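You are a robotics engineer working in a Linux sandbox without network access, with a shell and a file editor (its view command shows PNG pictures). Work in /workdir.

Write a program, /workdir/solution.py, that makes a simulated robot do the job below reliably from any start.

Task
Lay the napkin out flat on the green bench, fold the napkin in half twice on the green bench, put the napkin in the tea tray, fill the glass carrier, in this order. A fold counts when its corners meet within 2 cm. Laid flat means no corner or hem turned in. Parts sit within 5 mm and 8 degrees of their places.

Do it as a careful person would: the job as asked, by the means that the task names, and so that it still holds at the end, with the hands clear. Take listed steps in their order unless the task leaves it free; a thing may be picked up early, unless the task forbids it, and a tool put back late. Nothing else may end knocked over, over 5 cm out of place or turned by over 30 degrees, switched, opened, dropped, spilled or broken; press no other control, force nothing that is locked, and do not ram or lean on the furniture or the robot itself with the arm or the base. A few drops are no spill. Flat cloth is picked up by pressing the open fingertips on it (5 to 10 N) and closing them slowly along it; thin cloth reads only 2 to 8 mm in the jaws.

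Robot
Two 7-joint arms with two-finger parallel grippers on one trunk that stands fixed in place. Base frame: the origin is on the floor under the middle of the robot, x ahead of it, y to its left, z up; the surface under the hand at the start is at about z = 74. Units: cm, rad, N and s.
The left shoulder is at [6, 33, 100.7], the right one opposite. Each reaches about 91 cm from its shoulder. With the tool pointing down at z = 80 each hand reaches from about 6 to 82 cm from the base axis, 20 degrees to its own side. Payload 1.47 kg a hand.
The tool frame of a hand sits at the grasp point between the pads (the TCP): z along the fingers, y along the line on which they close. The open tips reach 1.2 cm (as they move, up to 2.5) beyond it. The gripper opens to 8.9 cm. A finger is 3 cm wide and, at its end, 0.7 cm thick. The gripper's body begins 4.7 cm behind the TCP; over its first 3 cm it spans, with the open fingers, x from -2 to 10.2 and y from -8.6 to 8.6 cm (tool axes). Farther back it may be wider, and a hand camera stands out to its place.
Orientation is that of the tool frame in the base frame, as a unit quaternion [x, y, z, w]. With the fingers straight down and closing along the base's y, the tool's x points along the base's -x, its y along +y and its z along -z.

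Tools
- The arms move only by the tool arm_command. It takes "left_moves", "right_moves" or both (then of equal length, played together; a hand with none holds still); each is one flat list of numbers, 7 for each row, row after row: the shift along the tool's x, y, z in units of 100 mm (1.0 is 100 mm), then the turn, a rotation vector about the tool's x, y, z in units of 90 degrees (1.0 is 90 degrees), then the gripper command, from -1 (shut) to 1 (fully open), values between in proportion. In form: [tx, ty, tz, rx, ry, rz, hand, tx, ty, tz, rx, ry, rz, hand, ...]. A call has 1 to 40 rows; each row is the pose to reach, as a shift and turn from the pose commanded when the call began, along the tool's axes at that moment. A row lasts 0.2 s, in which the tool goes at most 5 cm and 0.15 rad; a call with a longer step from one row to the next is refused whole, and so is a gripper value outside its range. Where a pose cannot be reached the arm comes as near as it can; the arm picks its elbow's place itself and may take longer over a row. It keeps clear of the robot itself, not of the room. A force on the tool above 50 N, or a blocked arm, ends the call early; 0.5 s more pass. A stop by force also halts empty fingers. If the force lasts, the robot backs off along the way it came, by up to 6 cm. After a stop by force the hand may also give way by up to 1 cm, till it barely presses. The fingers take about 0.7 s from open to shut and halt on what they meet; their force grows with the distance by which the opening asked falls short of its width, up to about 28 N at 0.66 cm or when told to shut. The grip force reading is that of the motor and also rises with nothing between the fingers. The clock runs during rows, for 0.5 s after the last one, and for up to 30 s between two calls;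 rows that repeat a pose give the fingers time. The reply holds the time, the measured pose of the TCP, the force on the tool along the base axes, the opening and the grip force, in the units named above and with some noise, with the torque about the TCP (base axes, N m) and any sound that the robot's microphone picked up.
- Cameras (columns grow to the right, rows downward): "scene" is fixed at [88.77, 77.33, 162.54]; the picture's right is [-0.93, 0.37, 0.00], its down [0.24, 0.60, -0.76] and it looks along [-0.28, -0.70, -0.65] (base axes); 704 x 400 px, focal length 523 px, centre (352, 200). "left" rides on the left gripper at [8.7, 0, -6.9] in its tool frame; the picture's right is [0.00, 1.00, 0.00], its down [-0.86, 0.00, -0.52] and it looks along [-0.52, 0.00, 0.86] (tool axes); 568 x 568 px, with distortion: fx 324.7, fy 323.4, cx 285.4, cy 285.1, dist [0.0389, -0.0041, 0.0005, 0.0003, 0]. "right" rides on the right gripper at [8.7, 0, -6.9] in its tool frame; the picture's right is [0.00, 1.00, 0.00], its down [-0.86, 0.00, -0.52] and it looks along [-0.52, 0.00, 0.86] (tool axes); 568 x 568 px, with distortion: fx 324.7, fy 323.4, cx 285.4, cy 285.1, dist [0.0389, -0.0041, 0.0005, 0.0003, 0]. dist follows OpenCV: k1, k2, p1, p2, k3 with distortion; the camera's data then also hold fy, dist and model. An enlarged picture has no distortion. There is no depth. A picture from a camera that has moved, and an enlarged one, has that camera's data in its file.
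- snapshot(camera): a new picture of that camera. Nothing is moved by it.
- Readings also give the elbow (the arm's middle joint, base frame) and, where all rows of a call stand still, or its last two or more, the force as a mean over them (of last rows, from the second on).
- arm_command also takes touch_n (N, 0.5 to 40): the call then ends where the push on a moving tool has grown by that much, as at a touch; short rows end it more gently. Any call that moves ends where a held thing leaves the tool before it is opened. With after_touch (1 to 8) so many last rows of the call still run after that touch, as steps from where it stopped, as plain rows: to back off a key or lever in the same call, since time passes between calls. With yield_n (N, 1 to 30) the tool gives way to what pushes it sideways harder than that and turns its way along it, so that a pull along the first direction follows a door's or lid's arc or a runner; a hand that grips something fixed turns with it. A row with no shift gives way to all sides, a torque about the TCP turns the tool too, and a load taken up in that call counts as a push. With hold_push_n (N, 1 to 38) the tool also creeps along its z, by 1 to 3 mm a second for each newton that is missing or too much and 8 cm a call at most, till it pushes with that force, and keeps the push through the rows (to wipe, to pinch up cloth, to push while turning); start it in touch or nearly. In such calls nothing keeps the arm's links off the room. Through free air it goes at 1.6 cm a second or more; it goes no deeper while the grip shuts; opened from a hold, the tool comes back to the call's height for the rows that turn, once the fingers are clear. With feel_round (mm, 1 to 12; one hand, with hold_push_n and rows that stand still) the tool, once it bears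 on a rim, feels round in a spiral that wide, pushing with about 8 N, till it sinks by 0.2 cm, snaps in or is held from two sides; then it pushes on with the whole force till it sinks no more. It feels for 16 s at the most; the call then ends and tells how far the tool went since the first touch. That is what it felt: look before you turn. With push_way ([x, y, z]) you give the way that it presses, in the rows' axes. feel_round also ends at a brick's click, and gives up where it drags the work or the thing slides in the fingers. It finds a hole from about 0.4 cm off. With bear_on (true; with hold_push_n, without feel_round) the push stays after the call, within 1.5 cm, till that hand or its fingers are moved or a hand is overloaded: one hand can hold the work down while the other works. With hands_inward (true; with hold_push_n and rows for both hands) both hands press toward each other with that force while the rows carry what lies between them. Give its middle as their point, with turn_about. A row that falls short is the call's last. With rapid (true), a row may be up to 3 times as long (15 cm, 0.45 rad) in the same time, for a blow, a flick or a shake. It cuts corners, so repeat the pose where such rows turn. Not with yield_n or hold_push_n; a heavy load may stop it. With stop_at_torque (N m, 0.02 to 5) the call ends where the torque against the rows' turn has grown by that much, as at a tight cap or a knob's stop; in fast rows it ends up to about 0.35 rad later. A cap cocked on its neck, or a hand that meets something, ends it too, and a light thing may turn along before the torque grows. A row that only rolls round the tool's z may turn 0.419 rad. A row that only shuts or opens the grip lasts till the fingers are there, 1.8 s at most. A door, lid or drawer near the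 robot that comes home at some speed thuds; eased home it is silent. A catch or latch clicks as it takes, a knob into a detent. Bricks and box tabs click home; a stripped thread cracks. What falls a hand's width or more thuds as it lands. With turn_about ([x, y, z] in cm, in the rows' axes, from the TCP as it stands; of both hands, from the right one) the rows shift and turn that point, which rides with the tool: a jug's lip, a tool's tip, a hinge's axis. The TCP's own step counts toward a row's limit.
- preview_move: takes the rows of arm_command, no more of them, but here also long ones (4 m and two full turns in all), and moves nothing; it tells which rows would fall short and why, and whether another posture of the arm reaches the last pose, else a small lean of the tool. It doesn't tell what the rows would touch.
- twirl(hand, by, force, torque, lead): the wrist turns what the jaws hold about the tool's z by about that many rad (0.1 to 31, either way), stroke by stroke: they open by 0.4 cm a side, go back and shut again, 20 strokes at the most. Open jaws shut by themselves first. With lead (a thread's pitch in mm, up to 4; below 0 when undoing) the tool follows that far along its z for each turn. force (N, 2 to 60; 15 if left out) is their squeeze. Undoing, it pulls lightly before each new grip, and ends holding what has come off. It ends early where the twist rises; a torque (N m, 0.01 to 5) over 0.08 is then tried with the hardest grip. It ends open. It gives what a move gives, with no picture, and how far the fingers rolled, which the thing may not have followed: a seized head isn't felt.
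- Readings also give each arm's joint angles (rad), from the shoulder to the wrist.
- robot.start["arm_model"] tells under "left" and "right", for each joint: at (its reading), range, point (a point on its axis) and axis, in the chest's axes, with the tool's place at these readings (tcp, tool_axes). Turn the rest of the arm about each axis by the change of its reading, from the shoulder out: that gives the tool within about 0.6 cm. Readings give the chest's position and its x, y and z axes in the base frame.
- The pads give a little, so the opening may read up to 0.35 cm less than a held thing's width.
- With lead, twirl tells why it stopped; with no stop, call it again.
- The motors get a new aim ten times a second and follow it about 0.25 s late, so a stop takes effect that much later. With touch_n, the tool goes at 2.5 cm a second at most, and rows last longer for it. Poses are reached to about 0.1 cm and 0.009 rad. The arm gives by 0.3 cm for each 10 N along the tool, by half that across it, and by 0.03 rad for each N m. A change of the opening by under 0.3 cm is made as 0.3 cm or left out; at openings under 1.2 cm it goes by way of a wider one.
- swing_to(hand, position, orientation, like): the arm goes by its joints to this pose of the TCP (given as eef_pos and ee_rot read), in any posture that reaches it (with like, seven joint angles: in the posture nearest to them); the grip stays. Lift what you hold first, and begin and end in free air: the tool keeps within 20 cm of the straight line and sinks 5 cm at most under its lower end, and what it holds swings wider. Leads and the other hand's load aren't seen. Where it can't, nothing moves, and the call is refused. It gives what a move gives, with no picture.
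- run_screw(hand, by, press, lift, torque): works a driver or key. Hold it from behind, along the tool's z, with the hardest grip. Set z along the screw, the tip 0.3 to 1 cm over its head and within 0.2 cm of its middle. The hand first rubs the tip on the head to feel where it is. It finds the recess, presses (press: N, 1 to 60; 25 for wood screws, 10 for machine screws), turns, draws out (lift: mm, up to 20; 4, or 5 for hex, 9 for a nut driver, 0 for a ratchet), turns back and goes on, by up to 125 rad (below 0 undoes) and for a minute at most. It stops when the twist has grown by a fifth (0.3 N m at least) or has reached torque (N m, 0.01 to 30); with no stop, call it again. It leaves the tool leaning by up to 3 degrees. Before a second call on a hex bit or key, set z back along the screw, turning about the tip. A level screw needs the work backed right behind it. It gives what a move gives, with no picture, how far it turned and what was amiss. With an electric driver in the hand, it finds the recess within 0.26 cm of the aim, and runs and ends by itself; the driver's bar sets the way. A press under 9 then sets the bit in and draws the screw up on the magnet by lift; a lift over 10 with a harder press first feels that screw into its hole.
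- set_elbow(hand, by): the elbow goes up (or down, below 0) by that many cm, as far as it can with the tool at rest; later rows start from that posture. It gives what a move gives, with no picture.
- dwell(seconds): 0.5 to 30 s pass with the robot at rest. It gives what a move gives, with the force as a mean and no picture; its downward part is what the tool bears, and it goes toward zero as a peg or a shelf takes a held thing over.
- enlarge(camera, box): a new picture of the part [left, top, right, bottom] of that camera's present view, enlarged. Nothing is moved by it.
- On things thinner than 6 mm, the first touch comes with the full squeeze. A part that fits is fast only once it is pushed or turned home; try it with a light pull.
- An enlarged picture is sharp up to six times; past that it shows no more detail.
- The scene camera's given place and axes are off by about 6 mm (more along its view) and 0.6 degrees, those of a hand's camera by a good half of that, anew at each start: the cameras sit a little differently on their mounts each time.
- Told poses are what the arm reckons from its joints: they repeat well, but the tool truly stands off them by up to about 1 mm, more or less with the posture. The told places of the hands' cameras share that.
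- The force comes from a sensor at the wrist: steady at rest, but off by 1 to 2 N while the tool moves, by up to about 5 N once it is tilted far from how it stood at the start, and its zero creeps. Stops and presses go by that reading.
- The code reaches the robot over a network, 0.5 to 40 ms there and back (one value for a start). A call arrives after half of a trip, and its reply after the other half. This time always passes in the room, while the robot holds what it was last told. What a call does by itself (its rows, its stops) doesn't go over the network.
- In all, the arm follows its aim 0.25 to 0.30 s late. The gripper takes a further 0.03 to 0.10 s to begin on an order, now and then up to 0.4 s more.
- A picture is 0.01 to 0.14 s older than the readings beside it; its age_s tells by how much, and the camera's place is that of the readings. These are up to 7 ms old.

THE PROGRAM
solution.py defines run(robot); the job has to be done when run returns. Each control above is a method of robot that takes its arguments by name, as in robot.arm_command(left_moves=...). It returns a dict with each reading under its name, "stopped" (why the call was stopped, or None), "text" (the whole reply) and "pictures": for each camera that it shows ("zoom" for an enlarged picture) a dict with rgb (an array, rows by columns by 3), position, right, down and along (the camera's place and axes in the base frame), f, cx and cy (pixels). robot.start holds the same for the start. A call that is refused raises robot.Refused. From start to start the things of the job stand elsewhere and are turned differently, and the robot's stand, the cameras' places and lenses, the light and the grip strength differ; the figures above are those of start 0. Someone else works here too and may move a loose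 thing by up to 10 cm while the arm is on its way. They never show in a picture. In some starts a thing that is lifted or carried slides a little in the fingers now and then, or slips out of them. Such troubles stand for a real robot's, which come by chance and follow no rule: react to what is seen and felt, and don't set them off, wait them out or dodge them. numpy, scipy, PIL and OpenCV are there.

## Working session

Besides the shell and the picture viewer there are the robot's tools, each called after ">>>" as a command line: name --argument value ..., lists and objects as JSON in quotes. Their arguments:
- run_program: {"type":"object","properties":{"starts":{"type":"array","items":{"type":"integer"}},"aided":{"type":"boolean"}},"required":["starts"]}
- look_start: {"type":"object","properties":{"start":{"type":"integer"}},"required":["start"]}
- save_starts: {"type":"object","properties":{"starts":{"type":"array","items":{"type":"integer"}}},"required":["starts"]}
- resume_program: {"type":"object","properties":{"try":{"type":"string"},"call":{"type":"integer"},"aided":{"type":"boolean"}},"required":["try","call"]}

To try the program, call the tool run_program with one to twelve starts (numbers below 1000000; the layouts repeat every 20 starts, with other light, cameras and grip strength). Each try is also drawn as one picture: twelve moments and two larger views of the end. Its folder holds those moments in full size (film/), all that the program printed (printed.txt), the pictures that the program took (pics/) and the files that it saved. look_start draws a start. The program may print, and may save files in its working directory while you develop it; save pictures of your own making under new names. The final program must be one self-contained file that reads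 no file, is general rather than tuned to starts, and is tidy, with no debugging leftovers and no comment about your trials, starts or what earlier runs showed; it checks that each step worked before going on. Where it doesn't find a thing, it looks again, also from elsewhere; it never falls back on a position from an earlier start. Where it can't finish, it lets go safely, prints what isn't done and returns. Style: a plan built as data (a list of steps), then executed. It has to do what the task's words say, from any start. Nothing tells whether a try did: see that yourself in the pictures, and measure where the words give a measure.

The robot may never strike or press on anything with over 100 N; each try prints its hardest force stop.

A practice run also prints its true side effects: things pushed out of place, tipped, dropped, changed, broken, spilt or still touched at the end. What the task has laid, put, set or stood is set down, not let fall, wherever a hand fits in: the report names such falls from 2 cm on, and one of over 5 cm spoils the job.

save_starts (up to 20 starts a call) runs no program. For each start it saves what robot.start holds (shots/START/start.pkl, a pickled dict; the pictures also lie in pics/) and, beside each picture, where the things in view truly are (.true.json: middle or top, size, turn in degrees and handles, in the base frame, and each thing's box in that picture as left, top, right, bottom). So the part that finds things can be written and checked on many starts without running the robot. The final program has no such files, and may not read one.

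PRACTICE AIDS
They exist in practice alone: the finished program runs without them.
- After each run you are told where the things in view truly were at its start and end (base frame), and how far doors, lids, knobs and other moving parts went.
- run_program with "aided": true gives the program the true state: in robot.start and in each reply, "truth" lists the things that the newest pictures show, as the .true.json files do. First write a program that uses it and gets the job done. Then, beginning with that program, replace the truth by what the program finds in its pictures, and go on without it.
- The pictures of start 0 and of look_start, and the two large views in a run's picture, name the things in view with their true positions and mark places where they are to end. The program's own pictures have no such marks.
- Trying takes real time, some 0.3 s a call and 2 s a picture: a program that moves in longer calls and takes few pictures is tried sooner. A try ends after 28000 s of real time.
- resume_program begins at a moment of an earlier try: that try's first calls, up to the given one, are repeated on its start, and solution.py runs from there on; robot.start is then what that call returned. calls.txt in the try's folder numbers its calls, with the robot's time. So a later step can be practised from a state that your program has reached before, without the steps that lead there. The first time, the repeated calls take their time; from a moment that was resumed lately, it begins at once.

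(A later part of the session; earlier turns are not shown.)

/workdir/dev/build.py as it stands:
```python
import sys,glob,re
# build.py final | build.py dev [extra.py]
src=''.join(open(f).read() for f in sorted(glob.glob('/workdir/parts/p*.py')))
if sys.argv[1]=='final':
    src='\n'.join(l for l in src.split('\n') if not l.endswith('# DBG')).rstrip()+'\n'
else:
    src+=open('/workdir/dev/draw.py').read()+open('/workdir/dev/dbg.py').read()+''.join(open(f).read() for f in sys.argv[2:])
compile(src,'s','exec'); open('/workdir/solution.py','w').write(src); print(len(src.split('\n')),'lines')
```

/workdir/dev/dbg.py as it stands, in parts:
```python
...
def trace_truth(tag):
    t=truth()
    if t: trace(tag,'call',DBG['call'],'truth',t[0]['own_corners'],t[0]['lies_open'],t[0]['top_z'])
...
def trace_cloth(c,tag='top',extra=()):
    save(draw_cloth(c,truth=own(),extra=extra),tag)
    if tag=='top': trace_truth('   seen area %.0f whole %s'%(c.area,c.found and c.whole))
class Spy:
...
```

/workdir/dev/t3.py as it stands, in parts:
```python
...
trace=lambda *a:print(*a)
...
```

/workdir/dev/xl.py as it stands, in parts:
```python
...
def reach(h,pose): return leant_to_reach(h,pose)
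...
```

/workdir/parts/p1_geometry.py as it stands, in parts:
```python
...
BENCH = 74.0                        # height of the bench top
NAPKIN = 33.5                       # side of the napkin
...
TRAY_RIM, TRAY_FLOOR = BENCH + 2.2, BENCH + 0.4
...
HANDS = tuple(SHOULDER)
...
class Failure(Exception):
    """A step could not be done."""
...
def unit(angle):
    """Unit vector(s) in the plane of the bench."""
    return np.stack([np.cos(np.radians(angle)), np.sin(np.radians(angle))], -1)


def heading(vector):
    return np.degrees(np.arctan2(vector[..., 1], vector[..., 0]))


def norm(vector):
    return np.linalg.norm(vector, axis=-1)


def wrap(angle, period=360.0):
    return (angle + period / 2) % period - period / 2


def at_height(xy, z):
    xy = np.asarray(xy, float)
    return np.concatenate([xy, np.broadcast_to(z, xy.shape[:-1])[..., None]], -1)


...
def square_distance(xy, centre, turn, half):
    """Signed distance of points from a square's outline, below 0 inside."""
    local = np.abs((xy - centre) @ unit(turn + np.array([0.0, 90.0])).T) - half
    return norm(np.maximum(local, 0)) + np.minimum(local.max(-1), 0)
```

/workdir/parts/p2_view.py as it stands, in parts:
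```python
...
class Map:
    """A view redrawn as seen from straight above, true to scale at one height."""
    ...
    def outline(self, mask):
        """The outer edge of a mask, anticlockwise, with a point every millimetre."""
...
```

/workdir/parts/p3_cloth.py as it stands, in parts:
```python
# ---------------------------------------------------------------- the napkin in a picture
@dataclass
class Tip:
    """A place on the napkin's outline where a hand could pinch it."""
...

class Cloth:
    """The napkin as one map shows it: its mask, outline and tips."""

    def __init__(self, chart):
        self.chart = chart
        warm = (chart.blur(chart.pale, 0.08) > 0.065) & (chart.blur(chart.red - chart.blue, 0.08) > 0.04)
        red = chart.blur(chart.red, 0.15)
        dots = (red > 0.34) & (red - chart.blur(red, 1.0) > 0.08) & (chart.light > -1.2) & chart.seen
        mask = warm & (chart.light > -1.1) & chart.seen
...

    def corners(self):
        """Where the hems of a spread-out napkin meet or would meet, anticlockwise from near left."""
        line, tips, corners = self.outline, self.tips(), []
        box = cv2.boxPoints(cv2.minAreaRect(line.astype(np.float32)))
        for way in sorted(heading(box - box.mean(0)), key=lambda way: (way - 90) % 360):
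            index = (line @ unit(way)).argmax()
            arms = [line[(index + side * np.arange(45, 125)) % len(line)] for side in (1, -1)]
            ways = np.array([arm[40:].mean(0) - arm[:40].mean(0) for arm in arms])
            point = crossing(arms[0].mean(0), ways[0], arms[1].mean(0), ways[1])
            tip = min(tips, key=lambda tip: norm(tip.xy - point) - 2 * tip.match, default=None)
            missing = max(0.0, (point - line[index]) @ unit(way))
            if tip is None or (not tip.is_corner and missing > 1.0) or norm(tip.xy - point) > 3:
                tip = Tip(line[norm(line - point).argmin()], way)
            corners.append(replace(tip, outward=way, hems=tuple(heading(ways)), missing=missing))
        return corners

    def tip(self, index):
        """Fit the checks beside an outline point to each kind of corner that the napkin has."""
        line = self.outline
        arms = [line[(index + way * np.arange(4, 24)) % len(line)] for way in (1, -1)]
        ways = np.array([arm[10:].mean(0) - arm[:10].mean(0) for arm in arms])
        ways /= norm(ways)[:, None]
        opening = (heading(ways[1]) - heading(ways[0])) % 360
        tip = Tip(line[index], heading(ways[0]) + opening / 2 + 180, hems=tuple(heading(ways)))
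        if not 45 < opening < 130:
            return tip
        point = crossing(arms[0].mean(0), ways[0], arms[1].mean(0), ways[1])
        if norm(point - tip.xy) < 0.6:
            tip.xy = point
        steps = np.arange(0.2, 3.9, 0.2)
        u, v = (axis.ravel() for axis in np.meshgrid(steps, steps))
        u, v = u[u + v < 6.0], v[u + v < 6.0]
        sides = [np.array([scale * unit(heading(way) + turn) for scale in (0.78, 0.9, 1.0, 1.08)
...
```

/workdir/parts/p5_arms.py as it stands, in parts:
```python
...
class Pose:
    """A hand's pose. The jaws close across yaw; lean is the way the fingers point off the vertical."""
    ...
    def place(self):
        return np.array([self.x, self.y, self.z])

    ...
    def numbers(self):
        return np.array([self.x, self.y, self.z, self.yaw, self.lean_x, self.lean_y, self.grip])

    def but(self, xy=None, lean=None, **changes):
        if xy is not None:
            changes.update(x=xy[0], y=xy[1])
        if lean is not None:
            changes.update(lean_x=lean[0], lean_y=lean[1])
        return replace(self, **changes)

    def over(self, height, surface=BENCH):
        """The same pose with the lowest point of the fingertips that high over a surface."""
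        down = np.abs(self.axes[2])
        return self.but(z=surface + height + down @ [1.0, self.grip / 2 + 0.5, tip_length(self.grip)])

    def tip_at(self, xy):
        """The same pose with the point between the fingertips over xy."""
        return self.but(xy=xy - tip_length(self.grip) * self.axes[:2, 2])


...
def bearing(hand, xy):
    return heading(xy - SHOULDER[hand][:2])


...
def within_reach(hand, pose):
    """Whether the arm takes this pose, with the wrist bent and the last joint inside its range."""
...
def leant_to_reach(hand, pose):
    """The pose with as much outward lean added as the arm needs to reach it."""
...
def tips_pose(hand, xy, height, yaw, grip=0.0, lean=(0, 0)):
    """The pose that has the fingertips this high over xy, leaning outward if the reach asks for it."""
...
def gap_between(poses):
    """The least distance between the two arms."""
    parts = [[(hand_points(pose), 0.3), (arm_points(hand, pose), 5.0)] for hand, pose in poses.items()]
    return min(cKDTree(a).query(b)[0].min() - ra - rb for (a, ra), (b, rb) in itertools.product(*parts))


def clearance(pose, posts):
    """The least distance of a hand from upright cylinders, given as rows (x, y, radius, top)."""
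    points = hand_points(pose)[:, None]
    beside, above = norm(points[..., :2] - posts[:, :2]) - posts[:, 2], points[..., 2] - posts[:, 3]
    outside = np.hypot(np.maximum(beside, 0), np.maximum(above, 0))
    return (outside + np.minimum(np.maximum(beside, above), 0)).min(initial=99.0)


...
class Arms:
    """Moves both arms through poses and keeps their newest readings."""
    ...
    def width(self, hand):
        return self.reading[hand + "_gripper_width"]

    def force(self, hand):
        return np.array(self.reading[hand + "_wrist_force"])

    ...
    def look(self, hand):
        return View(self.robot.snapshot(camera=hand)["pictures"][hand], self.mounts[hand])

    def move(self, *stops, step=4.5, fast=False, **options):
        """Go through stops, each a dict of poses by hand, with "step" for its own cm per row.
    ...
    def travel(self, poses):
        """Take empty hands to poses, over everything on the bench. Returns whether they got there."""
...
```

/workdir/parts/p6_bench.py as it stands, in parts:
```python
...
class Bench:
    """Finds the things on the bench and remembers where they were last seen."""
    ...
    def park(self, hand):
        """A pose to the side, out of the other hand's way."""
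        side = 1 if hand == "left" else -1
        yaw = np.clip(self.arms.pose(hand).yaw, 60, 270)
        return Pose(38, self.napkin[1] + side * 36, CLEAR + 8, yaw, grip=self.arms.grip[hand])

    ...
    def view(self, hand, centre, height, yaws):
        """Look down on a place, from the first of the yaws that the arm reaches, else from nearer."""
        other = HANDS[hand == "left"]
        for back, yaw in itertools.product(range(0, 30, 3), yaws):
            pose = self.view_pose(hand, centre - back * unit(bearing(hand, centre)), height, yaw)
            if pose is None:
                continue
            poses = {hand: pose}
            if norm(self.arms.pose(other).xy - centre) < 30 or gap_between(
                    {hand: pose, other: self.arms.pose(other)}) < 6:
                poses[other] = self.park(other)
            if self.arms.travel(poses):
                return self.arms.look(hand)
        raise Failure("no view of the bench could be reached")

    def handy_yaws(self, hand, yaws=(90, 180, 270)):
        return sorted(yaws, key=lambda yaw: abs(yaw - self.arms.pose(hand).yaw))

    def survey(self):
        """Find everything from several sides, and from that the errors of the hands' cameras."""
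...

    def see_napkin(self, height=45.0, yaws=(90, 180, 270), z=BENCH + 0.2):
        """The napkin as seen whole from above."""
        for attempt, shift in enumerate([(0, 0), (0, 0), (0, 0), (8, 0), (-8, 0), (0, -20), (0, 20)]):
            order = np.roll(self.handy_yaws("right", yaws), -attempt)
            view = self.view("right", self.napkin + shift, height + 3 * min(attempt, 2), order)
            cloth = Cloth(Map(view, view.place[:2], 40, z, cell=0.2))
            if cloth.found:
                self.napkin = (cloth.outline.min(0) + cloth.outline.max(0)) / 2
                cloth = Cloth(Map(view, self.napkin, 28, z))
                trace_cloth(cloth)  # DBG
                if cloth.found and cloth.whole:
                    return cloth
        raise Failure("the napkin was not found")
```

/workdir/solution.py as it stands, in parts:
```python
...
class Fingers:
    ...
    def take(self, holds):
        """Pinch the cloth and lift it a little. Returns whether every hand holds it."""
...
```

View /workdir/viz/a.jpg

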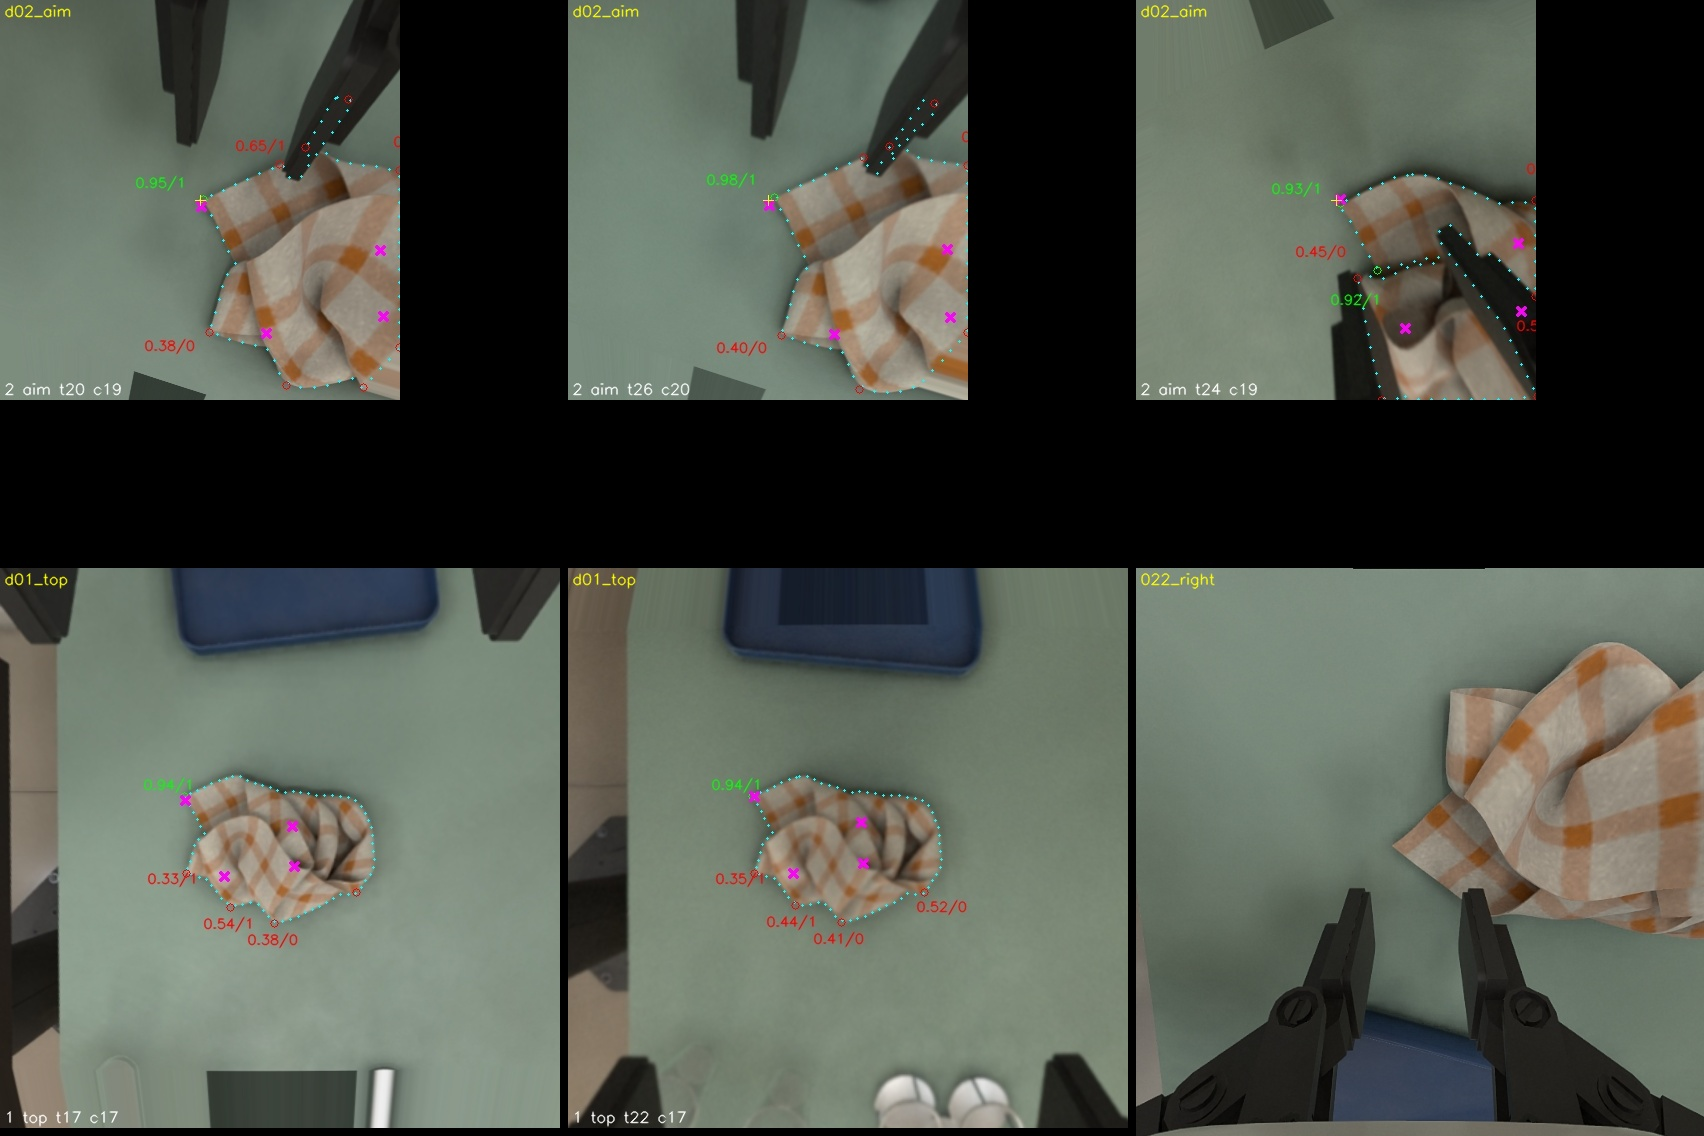

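```bash
cd /workdir && cp -r parts parts_v1 && cat > parts/p7_pinch.py <<'E'
# ---------------------------------------------------------------- pinching cloth
PINCH = 4.5                         # opening of the jaws for a pinch beside a corner
ALONG, INSIDE = 3.25, 1.6           # the middle of that pinch: along one hem, and in from it


@dataclass
class Hold:
    """How a hand takes the napkin: its pose with the open fingertips on the cloth."""
    pose: Pose
    cost: float = 0.0
    tip: Tip = None
    way: float = None       # heading of the finger that moves; None if both close on the middle

    def with_jaws(self, pose, grip):
        """A pose with the jaws opened or shut."""
        shift = 0 if self.way is None else unit(self.way + pose.yaw - self.pose.yaw) * (grip - pose.grip) / 2
        return pose.but(xy=pose.xy + shift, grip=grip)

    def carried_to(self, pose):
        """The hold after the shut hand has carried it to a pose."""
        turn, pose = pose.yaw - self.pose.yaw, self.with_jaws(pose, self.pose.grip)
        offset = self.tip.xy - self.pose.tip[:2]
        tip = replace(self.tip, xy=pose.tip[:2] + norm(offset) * unit(heading(offset) + turn),
                      hems=tuple(hem + turn for hem in self.tip.hems))
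        return Hold(pose, 0.0, tip, self.way + turn)


class Fingers:
    """Pinches pleats in the napkin, and lets them go again."""

    def __init__(self, arms, bench):
        self.arms, self.bench = arms, bench

    def pressing(self, hand, xy, yaw, grip):
        """The most upright hold, if any, with both fingertips on the bench and room for the hand."""
        posts, holds = self.bench.posts(), []
        for lean in (0, 7, -7, 14, -14, 21, -21, 28, -28, 35, -35, 42, -42):
            pose = Pose(0, 0, 0, yaw, *(lean * unit(yaw)), grip).over(0).tip_at(xy)
            if len(holds) < 3 and within_reach(hand, pose) and within_reach(hand, pose.over(6)):
                room = clearance(pose, posts)
                holds.append(Hold(pose, abs(lean) / 20 + 2 * max(0.0, 1.0 - room) if room > 0.25 else np.inf))
        best = min(holds, key=lambda hold: hold.cost, default=None)
        return best if best and np.isfinite(best.cost) else None

    def options(self, hand, tip):
        """The ways for a hand to pinch a tip, with the jaws closing along one of its hems."""
        holds = []
        for side, turn in itertools.product((0, 1), (90, 270)):
            xy, way = tip.pinch_place(side), tip.hems[side] + 180
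            hold = self.pressing(hand, xy, bearing(hand, xy) + (way + turn - bearing(hand, xy)) % 360, PINCH)
            if hold:
                cost = hold.cost + abs(hold.pose.yaw - self.arms.pose(hand).yaw) / 400 + 2 * tip.cramped[side]
                holds.append(Hold(hold.pose, cost, tip, way))
        return holds

    def aim(self, hand, hold):
        """The hold corrected by a close look, or None if the cloth is no longer there."""
        cloth = Cloth(Map(self.arms.look(hand), hold.tip.xy, 12, BENCH + 0.2, cell=0.06))
        trace_cloth(cloth, "aim", [hold.tip.xy, hold.pose.tip[:2]])  # DBG
        if not cloth.found:
            return None
        tips = [tip for tip in cloth.tips() if norm(tip.xy - hold.tip.xy) < (2.5 if tip.match > 0.9 else 1.0)]
        places = np.array([tip.xy for tip in tips]) if tips else cloth.outline
        shift = places[norm(places - hold.tip.xy).argmin()] - hold.tip.xy
        trace("   aim", hand, shift, [round(t.match, 2) for t in tips])  # DBG
        if norm(shift) > 2.5:
            return None
        if not tips:        # an edge that stands off the bench shows aside
            shift = shift / 2
        aimed = replace(hold, tip=replace(hold.tip, xy=hold.tip.xy + shift),
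                        pose=hold.pose.but(xy=hold.pose.xy + shift))
        return aimed if clearance(aimed.pose, self.bench.posts()) > 0.15 else hold

    def approach(self, holds):
        """Bring the hands over their holds, and an idle hand out of the way."""
        above = {hand: hold.pose.over(5.5) for hand, hold in holds.items()}
        for hand in HANDS:
            if (hand not in holds and not self.arms.holds(hand)
                    and gap_between({**above, hand: self.arms.pose(hand)}) < 12):
                above[hand] = self.bench.park(hand)
        return self.arms.travel(above)

    def pinch(self, holds, push=7.0):
        """Press the fingertips on the cloth, close them and lift a little. Returns the holds that took."""
        arms = self.arms
        if not arms.move({hand: hold.pose.over(1.4) for hand, hold in holds.items()},
                         {**{hand: hold.pose.over(0.05) for hand, hold in holds.items()}, "step": 0.5}):
            down = {hand: arms.pose(hand) for hand in holds}
            shut = {hand: holds[hand].with_jaws(pose, 0.0) for hand, pose in down.items()}
            arms.move({**down, "rows": 3}, {**shut, "rows": EXP["rows"]}, hold_push_n=push)
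        arms.move({hand: arms.pose(hand).but(z=arms.pose(hand).z + 2.5) for hand in holds}, step=1.5)
        trace("   lifted", [arms.width(h) for h in holds])  # DBG
        return self.still_held(holds)

    def still_held(self, holds):
        return {hand: hold for hand, hold in holds.items() if self.arms.holds(hand)}

    def iron(self, holds, pull=(0.0, 0.0)):
        """Press the pleats on the bench and open the fingers on them, which draws them flat; then pull."""
        arms = self.arms
        arms.move({hand: arms.pose(hand).over(0.1) for hand in holds}, step=0.8)
        down = {hand: arms.pose(hand) for hand in holds}
        spread = {hand: hold.with_jaws(down[hand], hold.pose.grip + EXP["more"]) for hand, hold in holds.items()}
        pulled = {hand: pose.but(xy=pose.xy + pull) for hand, pose in spread.items()}
        arms.move({**down, "rows": 2}, {**spread, "rows": EXP["rows"]}, {**pulled, "step": 0.6},
                  hold_push_n=EXP["iron"])
        trace("   ironed", [(arms.pose(h).z, arms.force(h)) for h in holds])  # DBG
        arms.move({hand: arms.pose(hand).over(5) for hand in holds}, step=2.0)

    def give_up(self):
        """Lower whatever cloth is still held as far as there is room, and let it go."""
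        arms, posts, low = self.arms, self.bench.posts(), {}
        for hand in filter(arms.holds, HANDS):
            pose = arms.pose(hand)
            low[hand] = next((pose.over(height) for height in (1, 3, 6, 10, 15)
                              if clearance(pose.over(height).but(grip=3), posts) > 1), pose)
        if low:
            arms.move(low, step=3.0)
            arms.move({**{hand: arms.pose(hand).but(grip=3.0) for hand in low}, "rows": 2})


E
cat > parts/p8_napkin.py <<'E'
# ---------------------------------------------------------------- laying the napkin out
class Spreader:
    """Lifts the napkin by the best corners in sight and drags it down onto the bench, till it lies flat."""

    def __init__(self, arms, bench):
        self.arms, self.bench, self.fingers = arms, bench, Fingers(arms, bench)
        self.held = {}              # the holds that hands still have
        self.failed = []            # where a pinch came to nothing
        self.centre, self.turn = None, 0.0

    def lay_flat(self):
        for _ in range(EXP["tries"]):
            self.centre, self.turn = self.bench.free_spot()
            free = "left" if "right" in self.held else "right"
            cloth = self.bench.see_napkin(free, whole=not self.held)
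            if not self.held and cloth.is_flat():
                return
            if DBG["t"] > EXP["until"]: break  # DBG
            choice = self.choose(cloth)
            if choice is not None:
                self.take_and_lay(*choice)
            elif self.held:
                self.fingers.iron(self.held)
                self.held = {}
            else:
                raise Failure("no part of the napkin is in reach")
        raise Failure("the napkin did not come to lie flat")

    def take_and_lay(self, holds, way):
        new = {hand: hold for hand, hold in holds.items() if hand not in self.held}
        reached = self.fingers.approach(new)
        aimed = {hand: self.fingers.aim(hand, hold) if reached else None for hand, hold in new.items()}
        if None not in aimed.values():
            self.held.update(self.fingers.pinch(aimed))
        self.held = {hand: hold.carried_to(self.arms.pose(hand))
                     for hand, hold in self.fingers.still_held(self.held).items()}
        self.failed += [hold.pose.xy for hand, hold in new.items() if hand not in self.held
                        and (aimed[hand] is None or None not in aimed.values())]
        if len(self.held) == len(holds):
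            self.failed = []
            if len(holds) == 2:
                self.lay_by_two(way)
            if len(self.held) == 1:
                self.lay_by_one()
            self.bench.napkin = self.centre

    def pairs(self, cloth):
        """Pairs of tips to lift the napkin by, each with a price; a tip and None for one hand."""
        own = [hold.tip for hold in self.held.values()]
        tips = own + [tip for tip in cloth.tips() if all(norm(tip.xy - other.xy) > 9 for other in own)]
        if cloth.area > 0.72 * NAPKIN ** 2:
            corners = [next((tip for tip in own if norm(tip.xy - corner.xy) < 7), corner)
                       for corner in cloth.corners()]
            for a, b in zip(corners, np.roll(corners, 1)):
                yield a.doubt + b.doubt + max(0.0, 32 - norm(a.xy - b.xy)) / 2, a, b
        for a, b in itertools.product([tip for tip in tips if tip.is_corner or tip in own], tips + cloth.edges()):
            apart = norm(a.xy - b.xy)
            if a.is_corner and b.is_corner and (a.striped + b.striped) % 2 and 23 < apart < NAPKIN + 2.5:
                yield 2 + a.doubt + b.doubt + max(0.0, 32 - apart) / 3, a, b
            elif 25 < apart < 40:
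                yield 14 + a.doubt + abs(apart - 32) / 2 + b.opening / 30, a, b
        for tip in tips + cloth.edges():
            yield 30 + (tip.doubt if tip.is_corner else 20 - norm(tip.xy - cloth.centre) / 3), tip, None

    def choose(self, cloth):
        """The cheapest holds that the arms can take and lay down, and the heading of that drag."""
        best, least = None, np.inf
        for price, a, b in sorted(self.pairs(cloth), key=lambda pair: pair[0]):
            for left, right in ((a, b), (b, a)):
                tips = {hand: tip for hand, tip in zip(HANDS, (left, right)) if tip is not None}
                if any(tips.get(hand) is not hold.tip or len(tips) == 1 for hand, hold in self.held.items()):
                    continue
                cost, way = price + 5 * (right is None), None
                if len(tips) == 2:
                    across = 90 + wrap(heading(left.xy - right.xy) - 90)
                    cost += abs(across - 90) / 60 if -15 < across < 150 else np.inf
                    way = self.turn + 180 * ((cloth.centre - left.xy) @ unit(across - 90) > 0)
                if cost >= least:
                    continue
                options = [[self.held[hand]] if hand in self.held else self.fingers.options(hand, tip)
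                           for hand, tip in tips.items()]
                priced = [(cost + self.price(holds := dict(zip(tips, choice))), holds)
                          for choice in itertools.product(*options)]
                for total, holds in sorted(priced, key=lambda entry: entry[0]):
                    if total < least and (way is None or self.path(holds, way) is not None):
                        best, least = (holds, way), total
        if best: trace("holds", least, best[1], {h: (k.tip.xy, round(k.tip.match, 2), k.tip.striped, k.pose.numbers[3:6].round(), round(k.way)) for h, k in best[0].items()})  # DBG
        return best

    def price(self, holds):
        cost = sum(hold.cost + sum(3 for place in self.failed if norm(hold.pose.xy - place) < 2)
                   for hold in holds.values())
        if len(holds) == 2:
            across = heading(holds["left"].tip.xy - holds["right"].tip.xy)
            cost += sum(abs(wrap(hold.way - across - EXP["closing"], 180)) / 60 for hold in holds.values())
        return cost

    def path(self, holds, way, span=None):
        """The poses that lift the napkin by two holds, and those that lay it down; None if there is no way."""
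        shut = {hand: hold.with_jaws(hold.pose, 0.0) for hand, hold in holds.items()}
        left, right = (shut[hand].tip[:2] for hand in HANDS)
        across, line = 90 + wrap(heading(left - right) - 90), self.turn + 90
        span = span or float(np.clip(norm(left - right) - 1.0, 20.0, 28.0))
        yaws = {}
        for hand, toward in zip(HANDS, (across + 180, across)):     # a corner's hem turns into the line
            off = min((wrap(toward - hem) for hem in holds[hand].tip.hems), key=abs)
            yaws[hand] = shut[hand].yaw + line - across + off * holds[hand].tip.is_corner
        by_hem = all(hold.tip.is_corner or hold.tip.missing for hold in holds.values())
        drop = 34.0 if by_hem else 38.0

        def places(middle, line=line):
            return dict(zip(HANDS, middle + span / 2 * unit(line + np.array([0, 180]))))

        def poses(middle, height, line=line, yaws=yaws):
            return {hand: tips_pose(hand, xy, height, yaws[hand]) for hand, xy in places(middle, line).items()}

        inside = np.mean([(hold.tip.xy - shut[hand].tip[:2]) @ unit(way + shut[hand].yaw - yaws[hand])
                          for hand, hold in holds.items()]) if by_hem else 3.0
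        for shift in np.arange(0, 8, 0.5):
            end = self.centre + (NAPKIN / 2 - abs(inside)) * unit(way) - shift * unit(line)
            landing = {hand: self.landing(hand, holds[hand], xy, yaws[hand]) for hand, xy in places(end).items()}
            if None not in landing.values():
                break
        else:
            return None
        run = next((run for run in range(int(drop) + 11, 30, -1) if (end - run * unit(way))[0] > 26 and all(
            within_reach(*entry) for entry in poses(end - run * unit(way), drop).items())), None)
        if run is None:
            return None
        top = end - run * unit(way)
        rise = [{hand: leant_to_reach(hand, pose.over(12)) for hand, pose in shut.items()}]
        for share in (0.33, 0.66, 1):
            rise.append(poses(between((left + right) / 2, top, share), min(drop, between(18, 1.4 * drop, share)),
                              between(across, line, share),
                              {hand: between(shut[hand].yaw, yaws[hand], share) for hand in holds}))
        slope = [poses(top + share * (run + 1) * unit(way), 2.2 + (drop - 2.2) * (1 - share ** EXP["bow"]))
                 for share in np.linspace(0, 1, 9)]
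        slope[-1] = {hand: pose.over(2.2).but(xy=pose.xy + unit(way)) for hand, pose in landing.items()}
        opened = {hand: hold.pose for hand, hold in holds.items()}
        if min(gap_between(stop) for stop in [opened, *rise, slope[-1]]) < 2.5:
            return None
        return rise, slope + [{hand: pose.over(0.6) for hand, pose in landing.items()}]

    def landing(self, hand, hold, xy, yaw):
        """The pose, if any, in which a shut hand can press its pleat on the bench at xy and open."""
        opened = hold.with_jaws(Pose(*xy, 0, yaw, grip=0.0), hold.pose.grip + EXP["more"])
        room = self.fingers.pressing(hand, opened.xy, yaw, opened.grip)
        return room and hold.with_jaws(room.pose, 0.0)

    def lay_by_two(self, way):
        """Let the napkin hang from both hands, draw it taut, drag it down and let go."""
        arms, holds = self.arms, self.held
        path = self.path(holds, way)
        done = path is not None and not arms.move(*path[0]) and all(map(arms.holds, HANDS))
        if done:
            arms.move({hand: arms.pose(hand).but(xy=arms.pose(hand).xy + 9 * side * unit(self.turn + 90))
                       for hand, side in zip(HANDS, (1, -1))}, step=1.0, touch_n=2.5)
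            taut = norm(arms.pose("left").tip - arms.pose("right").tip)
            trace("   taut", taut, [arms.force(h) for h in HANDS], [arms.width(h) for h in HANDS])  # DBG
            trace_truth("   hung")  # DBG
            path = self.path(holds, way, float(np.clip(taut - EXP["slack"], 20.0, 31.0))) or path
            done = all(map(arms.holds, HANDS)) and not arms.move(*path[1], step=EXP["speed"])
            trace_truth("   laid %s" % [arms.pose(h).tip[:2].round(1) for h in holds])  # DBG
        self.held = self.fingers.still_held(holds)
        if done and self.held:
            self.fingers.iron(self.held, 1.5 * unit(way))
            self.held = {}
        elif len(self.held) == 2:
            self.fingers.give_up()
            self.held = {}

    def lay_by_one(self):
        """Let the napkin hang from one hand and drag it down slantwise, for the other hand to take."""
        (hand, hold), = self.held.items()
        arms, side = self.arms, 1 if hand == "left" else -1
        other = HANDS[hand == "left"]
        way = self.turn + 180 - side * (28 if hand == "right" else 5)
        end = self.centre + 12.5 * unit(self.turn + 180) + side * 11 * unit(self.turn + 90)
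        yaw = np.clip(hold.pose.yaw + wrap(way - hold.tip.outward), 60, 300)
        run = next((run for run in range(52, 30, -1)
                    if within_reach(hand, tips_pose(hand, end - run * unit(way), 47, yaw))), 30)
        arms.travel({other: self.bench.park(other)})
        start = arms.pose(hand)
        rise = [leant_to_reach(hand, start.but(z=start.z + 12)), tips_pose(hand, self.centre, 42, yaw)]
        slope = [tips_pose(hand, end - run * share * unit(way), 3 + 44 * share, yaw) for share in np.linspace(1, 0, 7)]
        stopped = arms.move(*({hand: pose} for pose in rise), {hand: slope[0]},
                            *({hand: pose, "step": 3.5} for pose in slope))
        trace_truth("   kite")  # DBG
        self.held = {hand: hold.carried_to(arms.pose(hand))}
        if stopped or not arms.holds(hand):
            self.fingers.give_up()
            self.held = {}


E
python3 - <<'E'
import re
p='/workdir/parts/p3_cloth.py'; s=open(p).read()
a=s.index('@dataclass\nclass Tip'); b=s.index('class Cloth:')
s=s[:a]+'''@dataclass(eq=False)
class Tip:
    """A place on the napkin's outline where a hand could pinch it."""
    xy: np.ndarray
    hems: tuple             # headings of the outline from there, the anticlockwise one first
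    cramped: tuple = (0, 0)  # for each hem, how far the outline strays from it where a pinch would be
    match: float = 0.0      # how well the checks there fit a corner of the napkin
    striped: int = 0        # how many of that corner's two hems carry a stripe
    missing: float = 0.0    # how far the cloth stays short of the point where the hems would meet

    @property
    def is_corner(self):
        return self.match > 0.78

    @property
    def doubt(self):
        """0 for a clean corner of the napkin, more for one that is rumpled or turned in."""
        return min(4.0, 15 * max(0.0, 0.93 - self.match)) + 2 * max(0.0, self.missing - 0.5)

    @property
    def opening(self):
        return (self.hems[1] - self.hems[0]) % 360

    @property
    def outward(self):
        return self.hems[0] + self.opening / 2 + 180

    def pinch_place(self, side):
        return self.xy + ALONG * unit(self.hems[side]) + INSIDE * unit(self.hems[side] + 90 - 180 * side)


'''+s[b:]
s=s.replace('''    def corners(self):''','''    def edges(self):
        """Places all along the outline."""
        return [self.plain_tip(index) for index in range(0, len(self.outline), 30)]

    def corners(self):''')
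s=s.replace('''                tip = Tip(line[norm(line - point).argmin()], way)
            corners.append(replace(tip, outward=way, hems=tuple(heading(ways)), missing=missing))
        return corners
''','''                tip = self.plain_tip(norm(line - point).argmin())
            hems = tip.hems if tip.match > 0.9 else tuple(heading(ways))
            corners.append(replace(tip, hems=hems, missing=missing))
        return corners

    def is_flat(self):
        """Whether the napkin lies spread out, with no corner or hem turned in."""
        if self.area < 0.85 * NAPKIN ** 2:
            return False
        tips = self.corners()
        corners = np.array([tip.xy for tip in tips])
        sides = norm(corners - np.roll(corners, 1, 0))
        trace("   four corners", sides, "area", self.area / NAPKIN ** 2, [(t.match, t.missing) for t in tips])  # DBG
        return (sides.min() > NAPKIN - 1.8 and self.area > 0.95 * NAPKIN ** 2
                and all(tip.missing < 0.9 for tip in tips))

    def plain_tip(self, index):
        """The tip at an outline point, with the ways that the outline takes from there."""
        line = self.outline
        arms = [line[(index + way * np.arange(4, 64)) % len(line)] - line[index] for way in (1, -1)]
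        hems = [heading(arm[20:40].mean(0) - arm[:15].mean(0)) for arm in arms]
        return Tip(line[index], tuple(hems), tuple(np.abs(arm @ unit(hem + 90)).mean()
                                                    for arm, hem in zip(arms, hems)))
''')
s=s.replace('''        opening = (heading(ways[1]) - heading(ways[0])) % 360
        tip = Tip(line[index], heading(ways[0]) + opening / 2 + 180, hems=tuple(heading(ways)))
        if not 45 < opening < 130:''','''        tip = self.plain_tip(index)
        if not 45 < (heading(ways[1]) - heading(ways[0])) % 360 < 130:''')
open(p,'w').write(s)

p='/workdir/parts/p1_geometry.py'; s=open(p).read()
s=s.replace('''def at_height(''','''def between(start, goal, share):
    return start + share * (goal - start)


def at_height(''')
open(p,'w').write(s)

p='/workdir/parts/p5_arms.py'; s=open(p).read()
s=s.replace('''    def force(self, hand):''','''    def holds(self, hand):
        """Whether a hand is shut on something."""
        return self.grip[hand] == 0 and self.width(hand) > 0.07

    def force(self, hand):''')
s=s.rstrip('\n')+'\n\n\n'
open(p,'w').write(s)

p='/workdir/parts/p6_bench.py'; s=open(p).read()
s=s.replace('''            if norm(self.arms.pose(other).xy - centre) < 30 or gap_between(
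                    {hand: pose, other: self.arms.pose(other)}) < 6:
                poses[other] = self.park(other)
''','''            crowded = gap_between({hand: pose, other: self.arms.pose(other)}) < 6
            if self.arms.holds(other):
                if crowded:
                    continue
            elif crowded or norm(self.arms.pose(other).xy - centre) < 30:
                poses[other] = self.park(other)
''')
a=s.index('    def see_napkin')
s=s[:a]+'''    def see_napkin(self, hand="right", whole=True, height=45.0, z=BENCH + 0.2):
        """The napkin as seen from above, whole if it can be."""
        best = None
        for attempt, shift in enumerate([(0, 0), (0, 0), (8, 0), (-8, 0), (0, -20), (0, 20)]):
            order = np.roll(self.handy_yaws(hand), -attempt)
            view = self.view(hand, self.napkin + shift, height + 3 * min(attempt, 2), order)
            cloth = Cloth(Map(view, view.place[:2], 40, z, cell=0.2))
            if cloth.found:
                self.napkin = (cloth.outline.min(0) + cloth.outline.max(0)) / 2
                cloth = Cloth(Map(view, self.napkin, 28, z))
                trace_cloth(cloth)  # DBG
                if cloth.found and (cloth.whole or not whole):
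                    return cloth
                if cloth.found and best is not None:
                    return max(best, cloth, key=lambda seen: seen.area)
                best = cloth if cloth.found else None
        raise Failure("the napkin was not found")

    def free_spot(self):
        """The centre and turn at which the flat napkin has most room and is well in reach."""
        posts = self.posts()
        nearest = max(32.0, self.front + 3.0) + NAPKIN / 2
        margins = posts[:, 2] + 0.8 * (posts[:, 3] > TRAY_RIM)

        def merit(spot):
            room = (square_distance(posts[:, :2], spot[:2], spot[2], NAPKIN / 2) - margins).min()
            return min(room, 2 + 0.2 * (room - 2)) - 0.1 * (spot[0] - nearest) - 0.04 * abs(spot[2])

        spots = itertools.product(nearest + np.arange(0, 4, 1.5),
                                  np.arange(self.tray[1] + 24, self.tray[1] + 48, 0.25), range(-10, 11, 2))
        spot = max(map(np.array, spots), key=merit)
        return spot[:2], spot[2]


'''
open(p,'w').write(s)
E
cat > dev/x1.py <<'E'
import os
EXP=dict(rows=4,more=0.6,iron=4,closing=0,slack=0.6,bow=1.4,speed=3.0,tries=12,until=125)
def run(robot):
    v=int(os.getcwd().split('start')[-1]); robot=Spy(robot)
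    EXP.update([dict(),dict(closing=90)][v%2])
    trace(EXP)
    arms=Arms(robot); bench=Bench(arms); nap=Spreader(arms,bench)
    try:
        bench.survey()
        nap.lay_flat(); trace('FLAT')
    except Failure as e: trace('FAIL',e)
E
cat dev/t3.py; python3 dev/build.py dev dev/x1.py
```

```text
exec(open('/workdir/solution.py').read())
import pickle,sys,json
sys.path.insert(0,'/workdir/dev'); from vx import loadpic
os.chdir('/workdir/viz')
trace=lambda *a:print(*a)
print([ (x,[within_reach('right',Pose(x,-33,77,90,l)) for l in (0,10,20)]) for x in (28,30,33,36,40)])
class R: pass
r=R(); r.start=pickle.load(open('/workdir/shots/4/start.pkl','rb'))
arms=Arms(r); b=Bench(arms); b.tray=np.array([48.7,-57.6,-6]); b.carrier=np.array([56.2,4.8,-34]); b.glasses=[np.array(g) for g in ([30.8,-2.6],[33.7,9.2],[40.4,.6],[42.4,9.8])]; b.front=25.3
n=Napkin(arms,b); t=_time.time(); n.spot=n.free_spot(); print(n.spot,_time.time()-t)
import glob
for f in sorted(glob.glob('/workdir/runs/013_start4/pics/*right.png'))[4:]:
    p=loadpic(f)
    if p['position'][2]<115: continue
    c=Cloth(Map(View(p),np.array([50,-25]),28,BENCH+.2)); t=_time.time(); n.flat_corners(c); n.best_holds(c); print(f[-14:],'%.1f s'%(_time.time()-t))
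1243 lines
```

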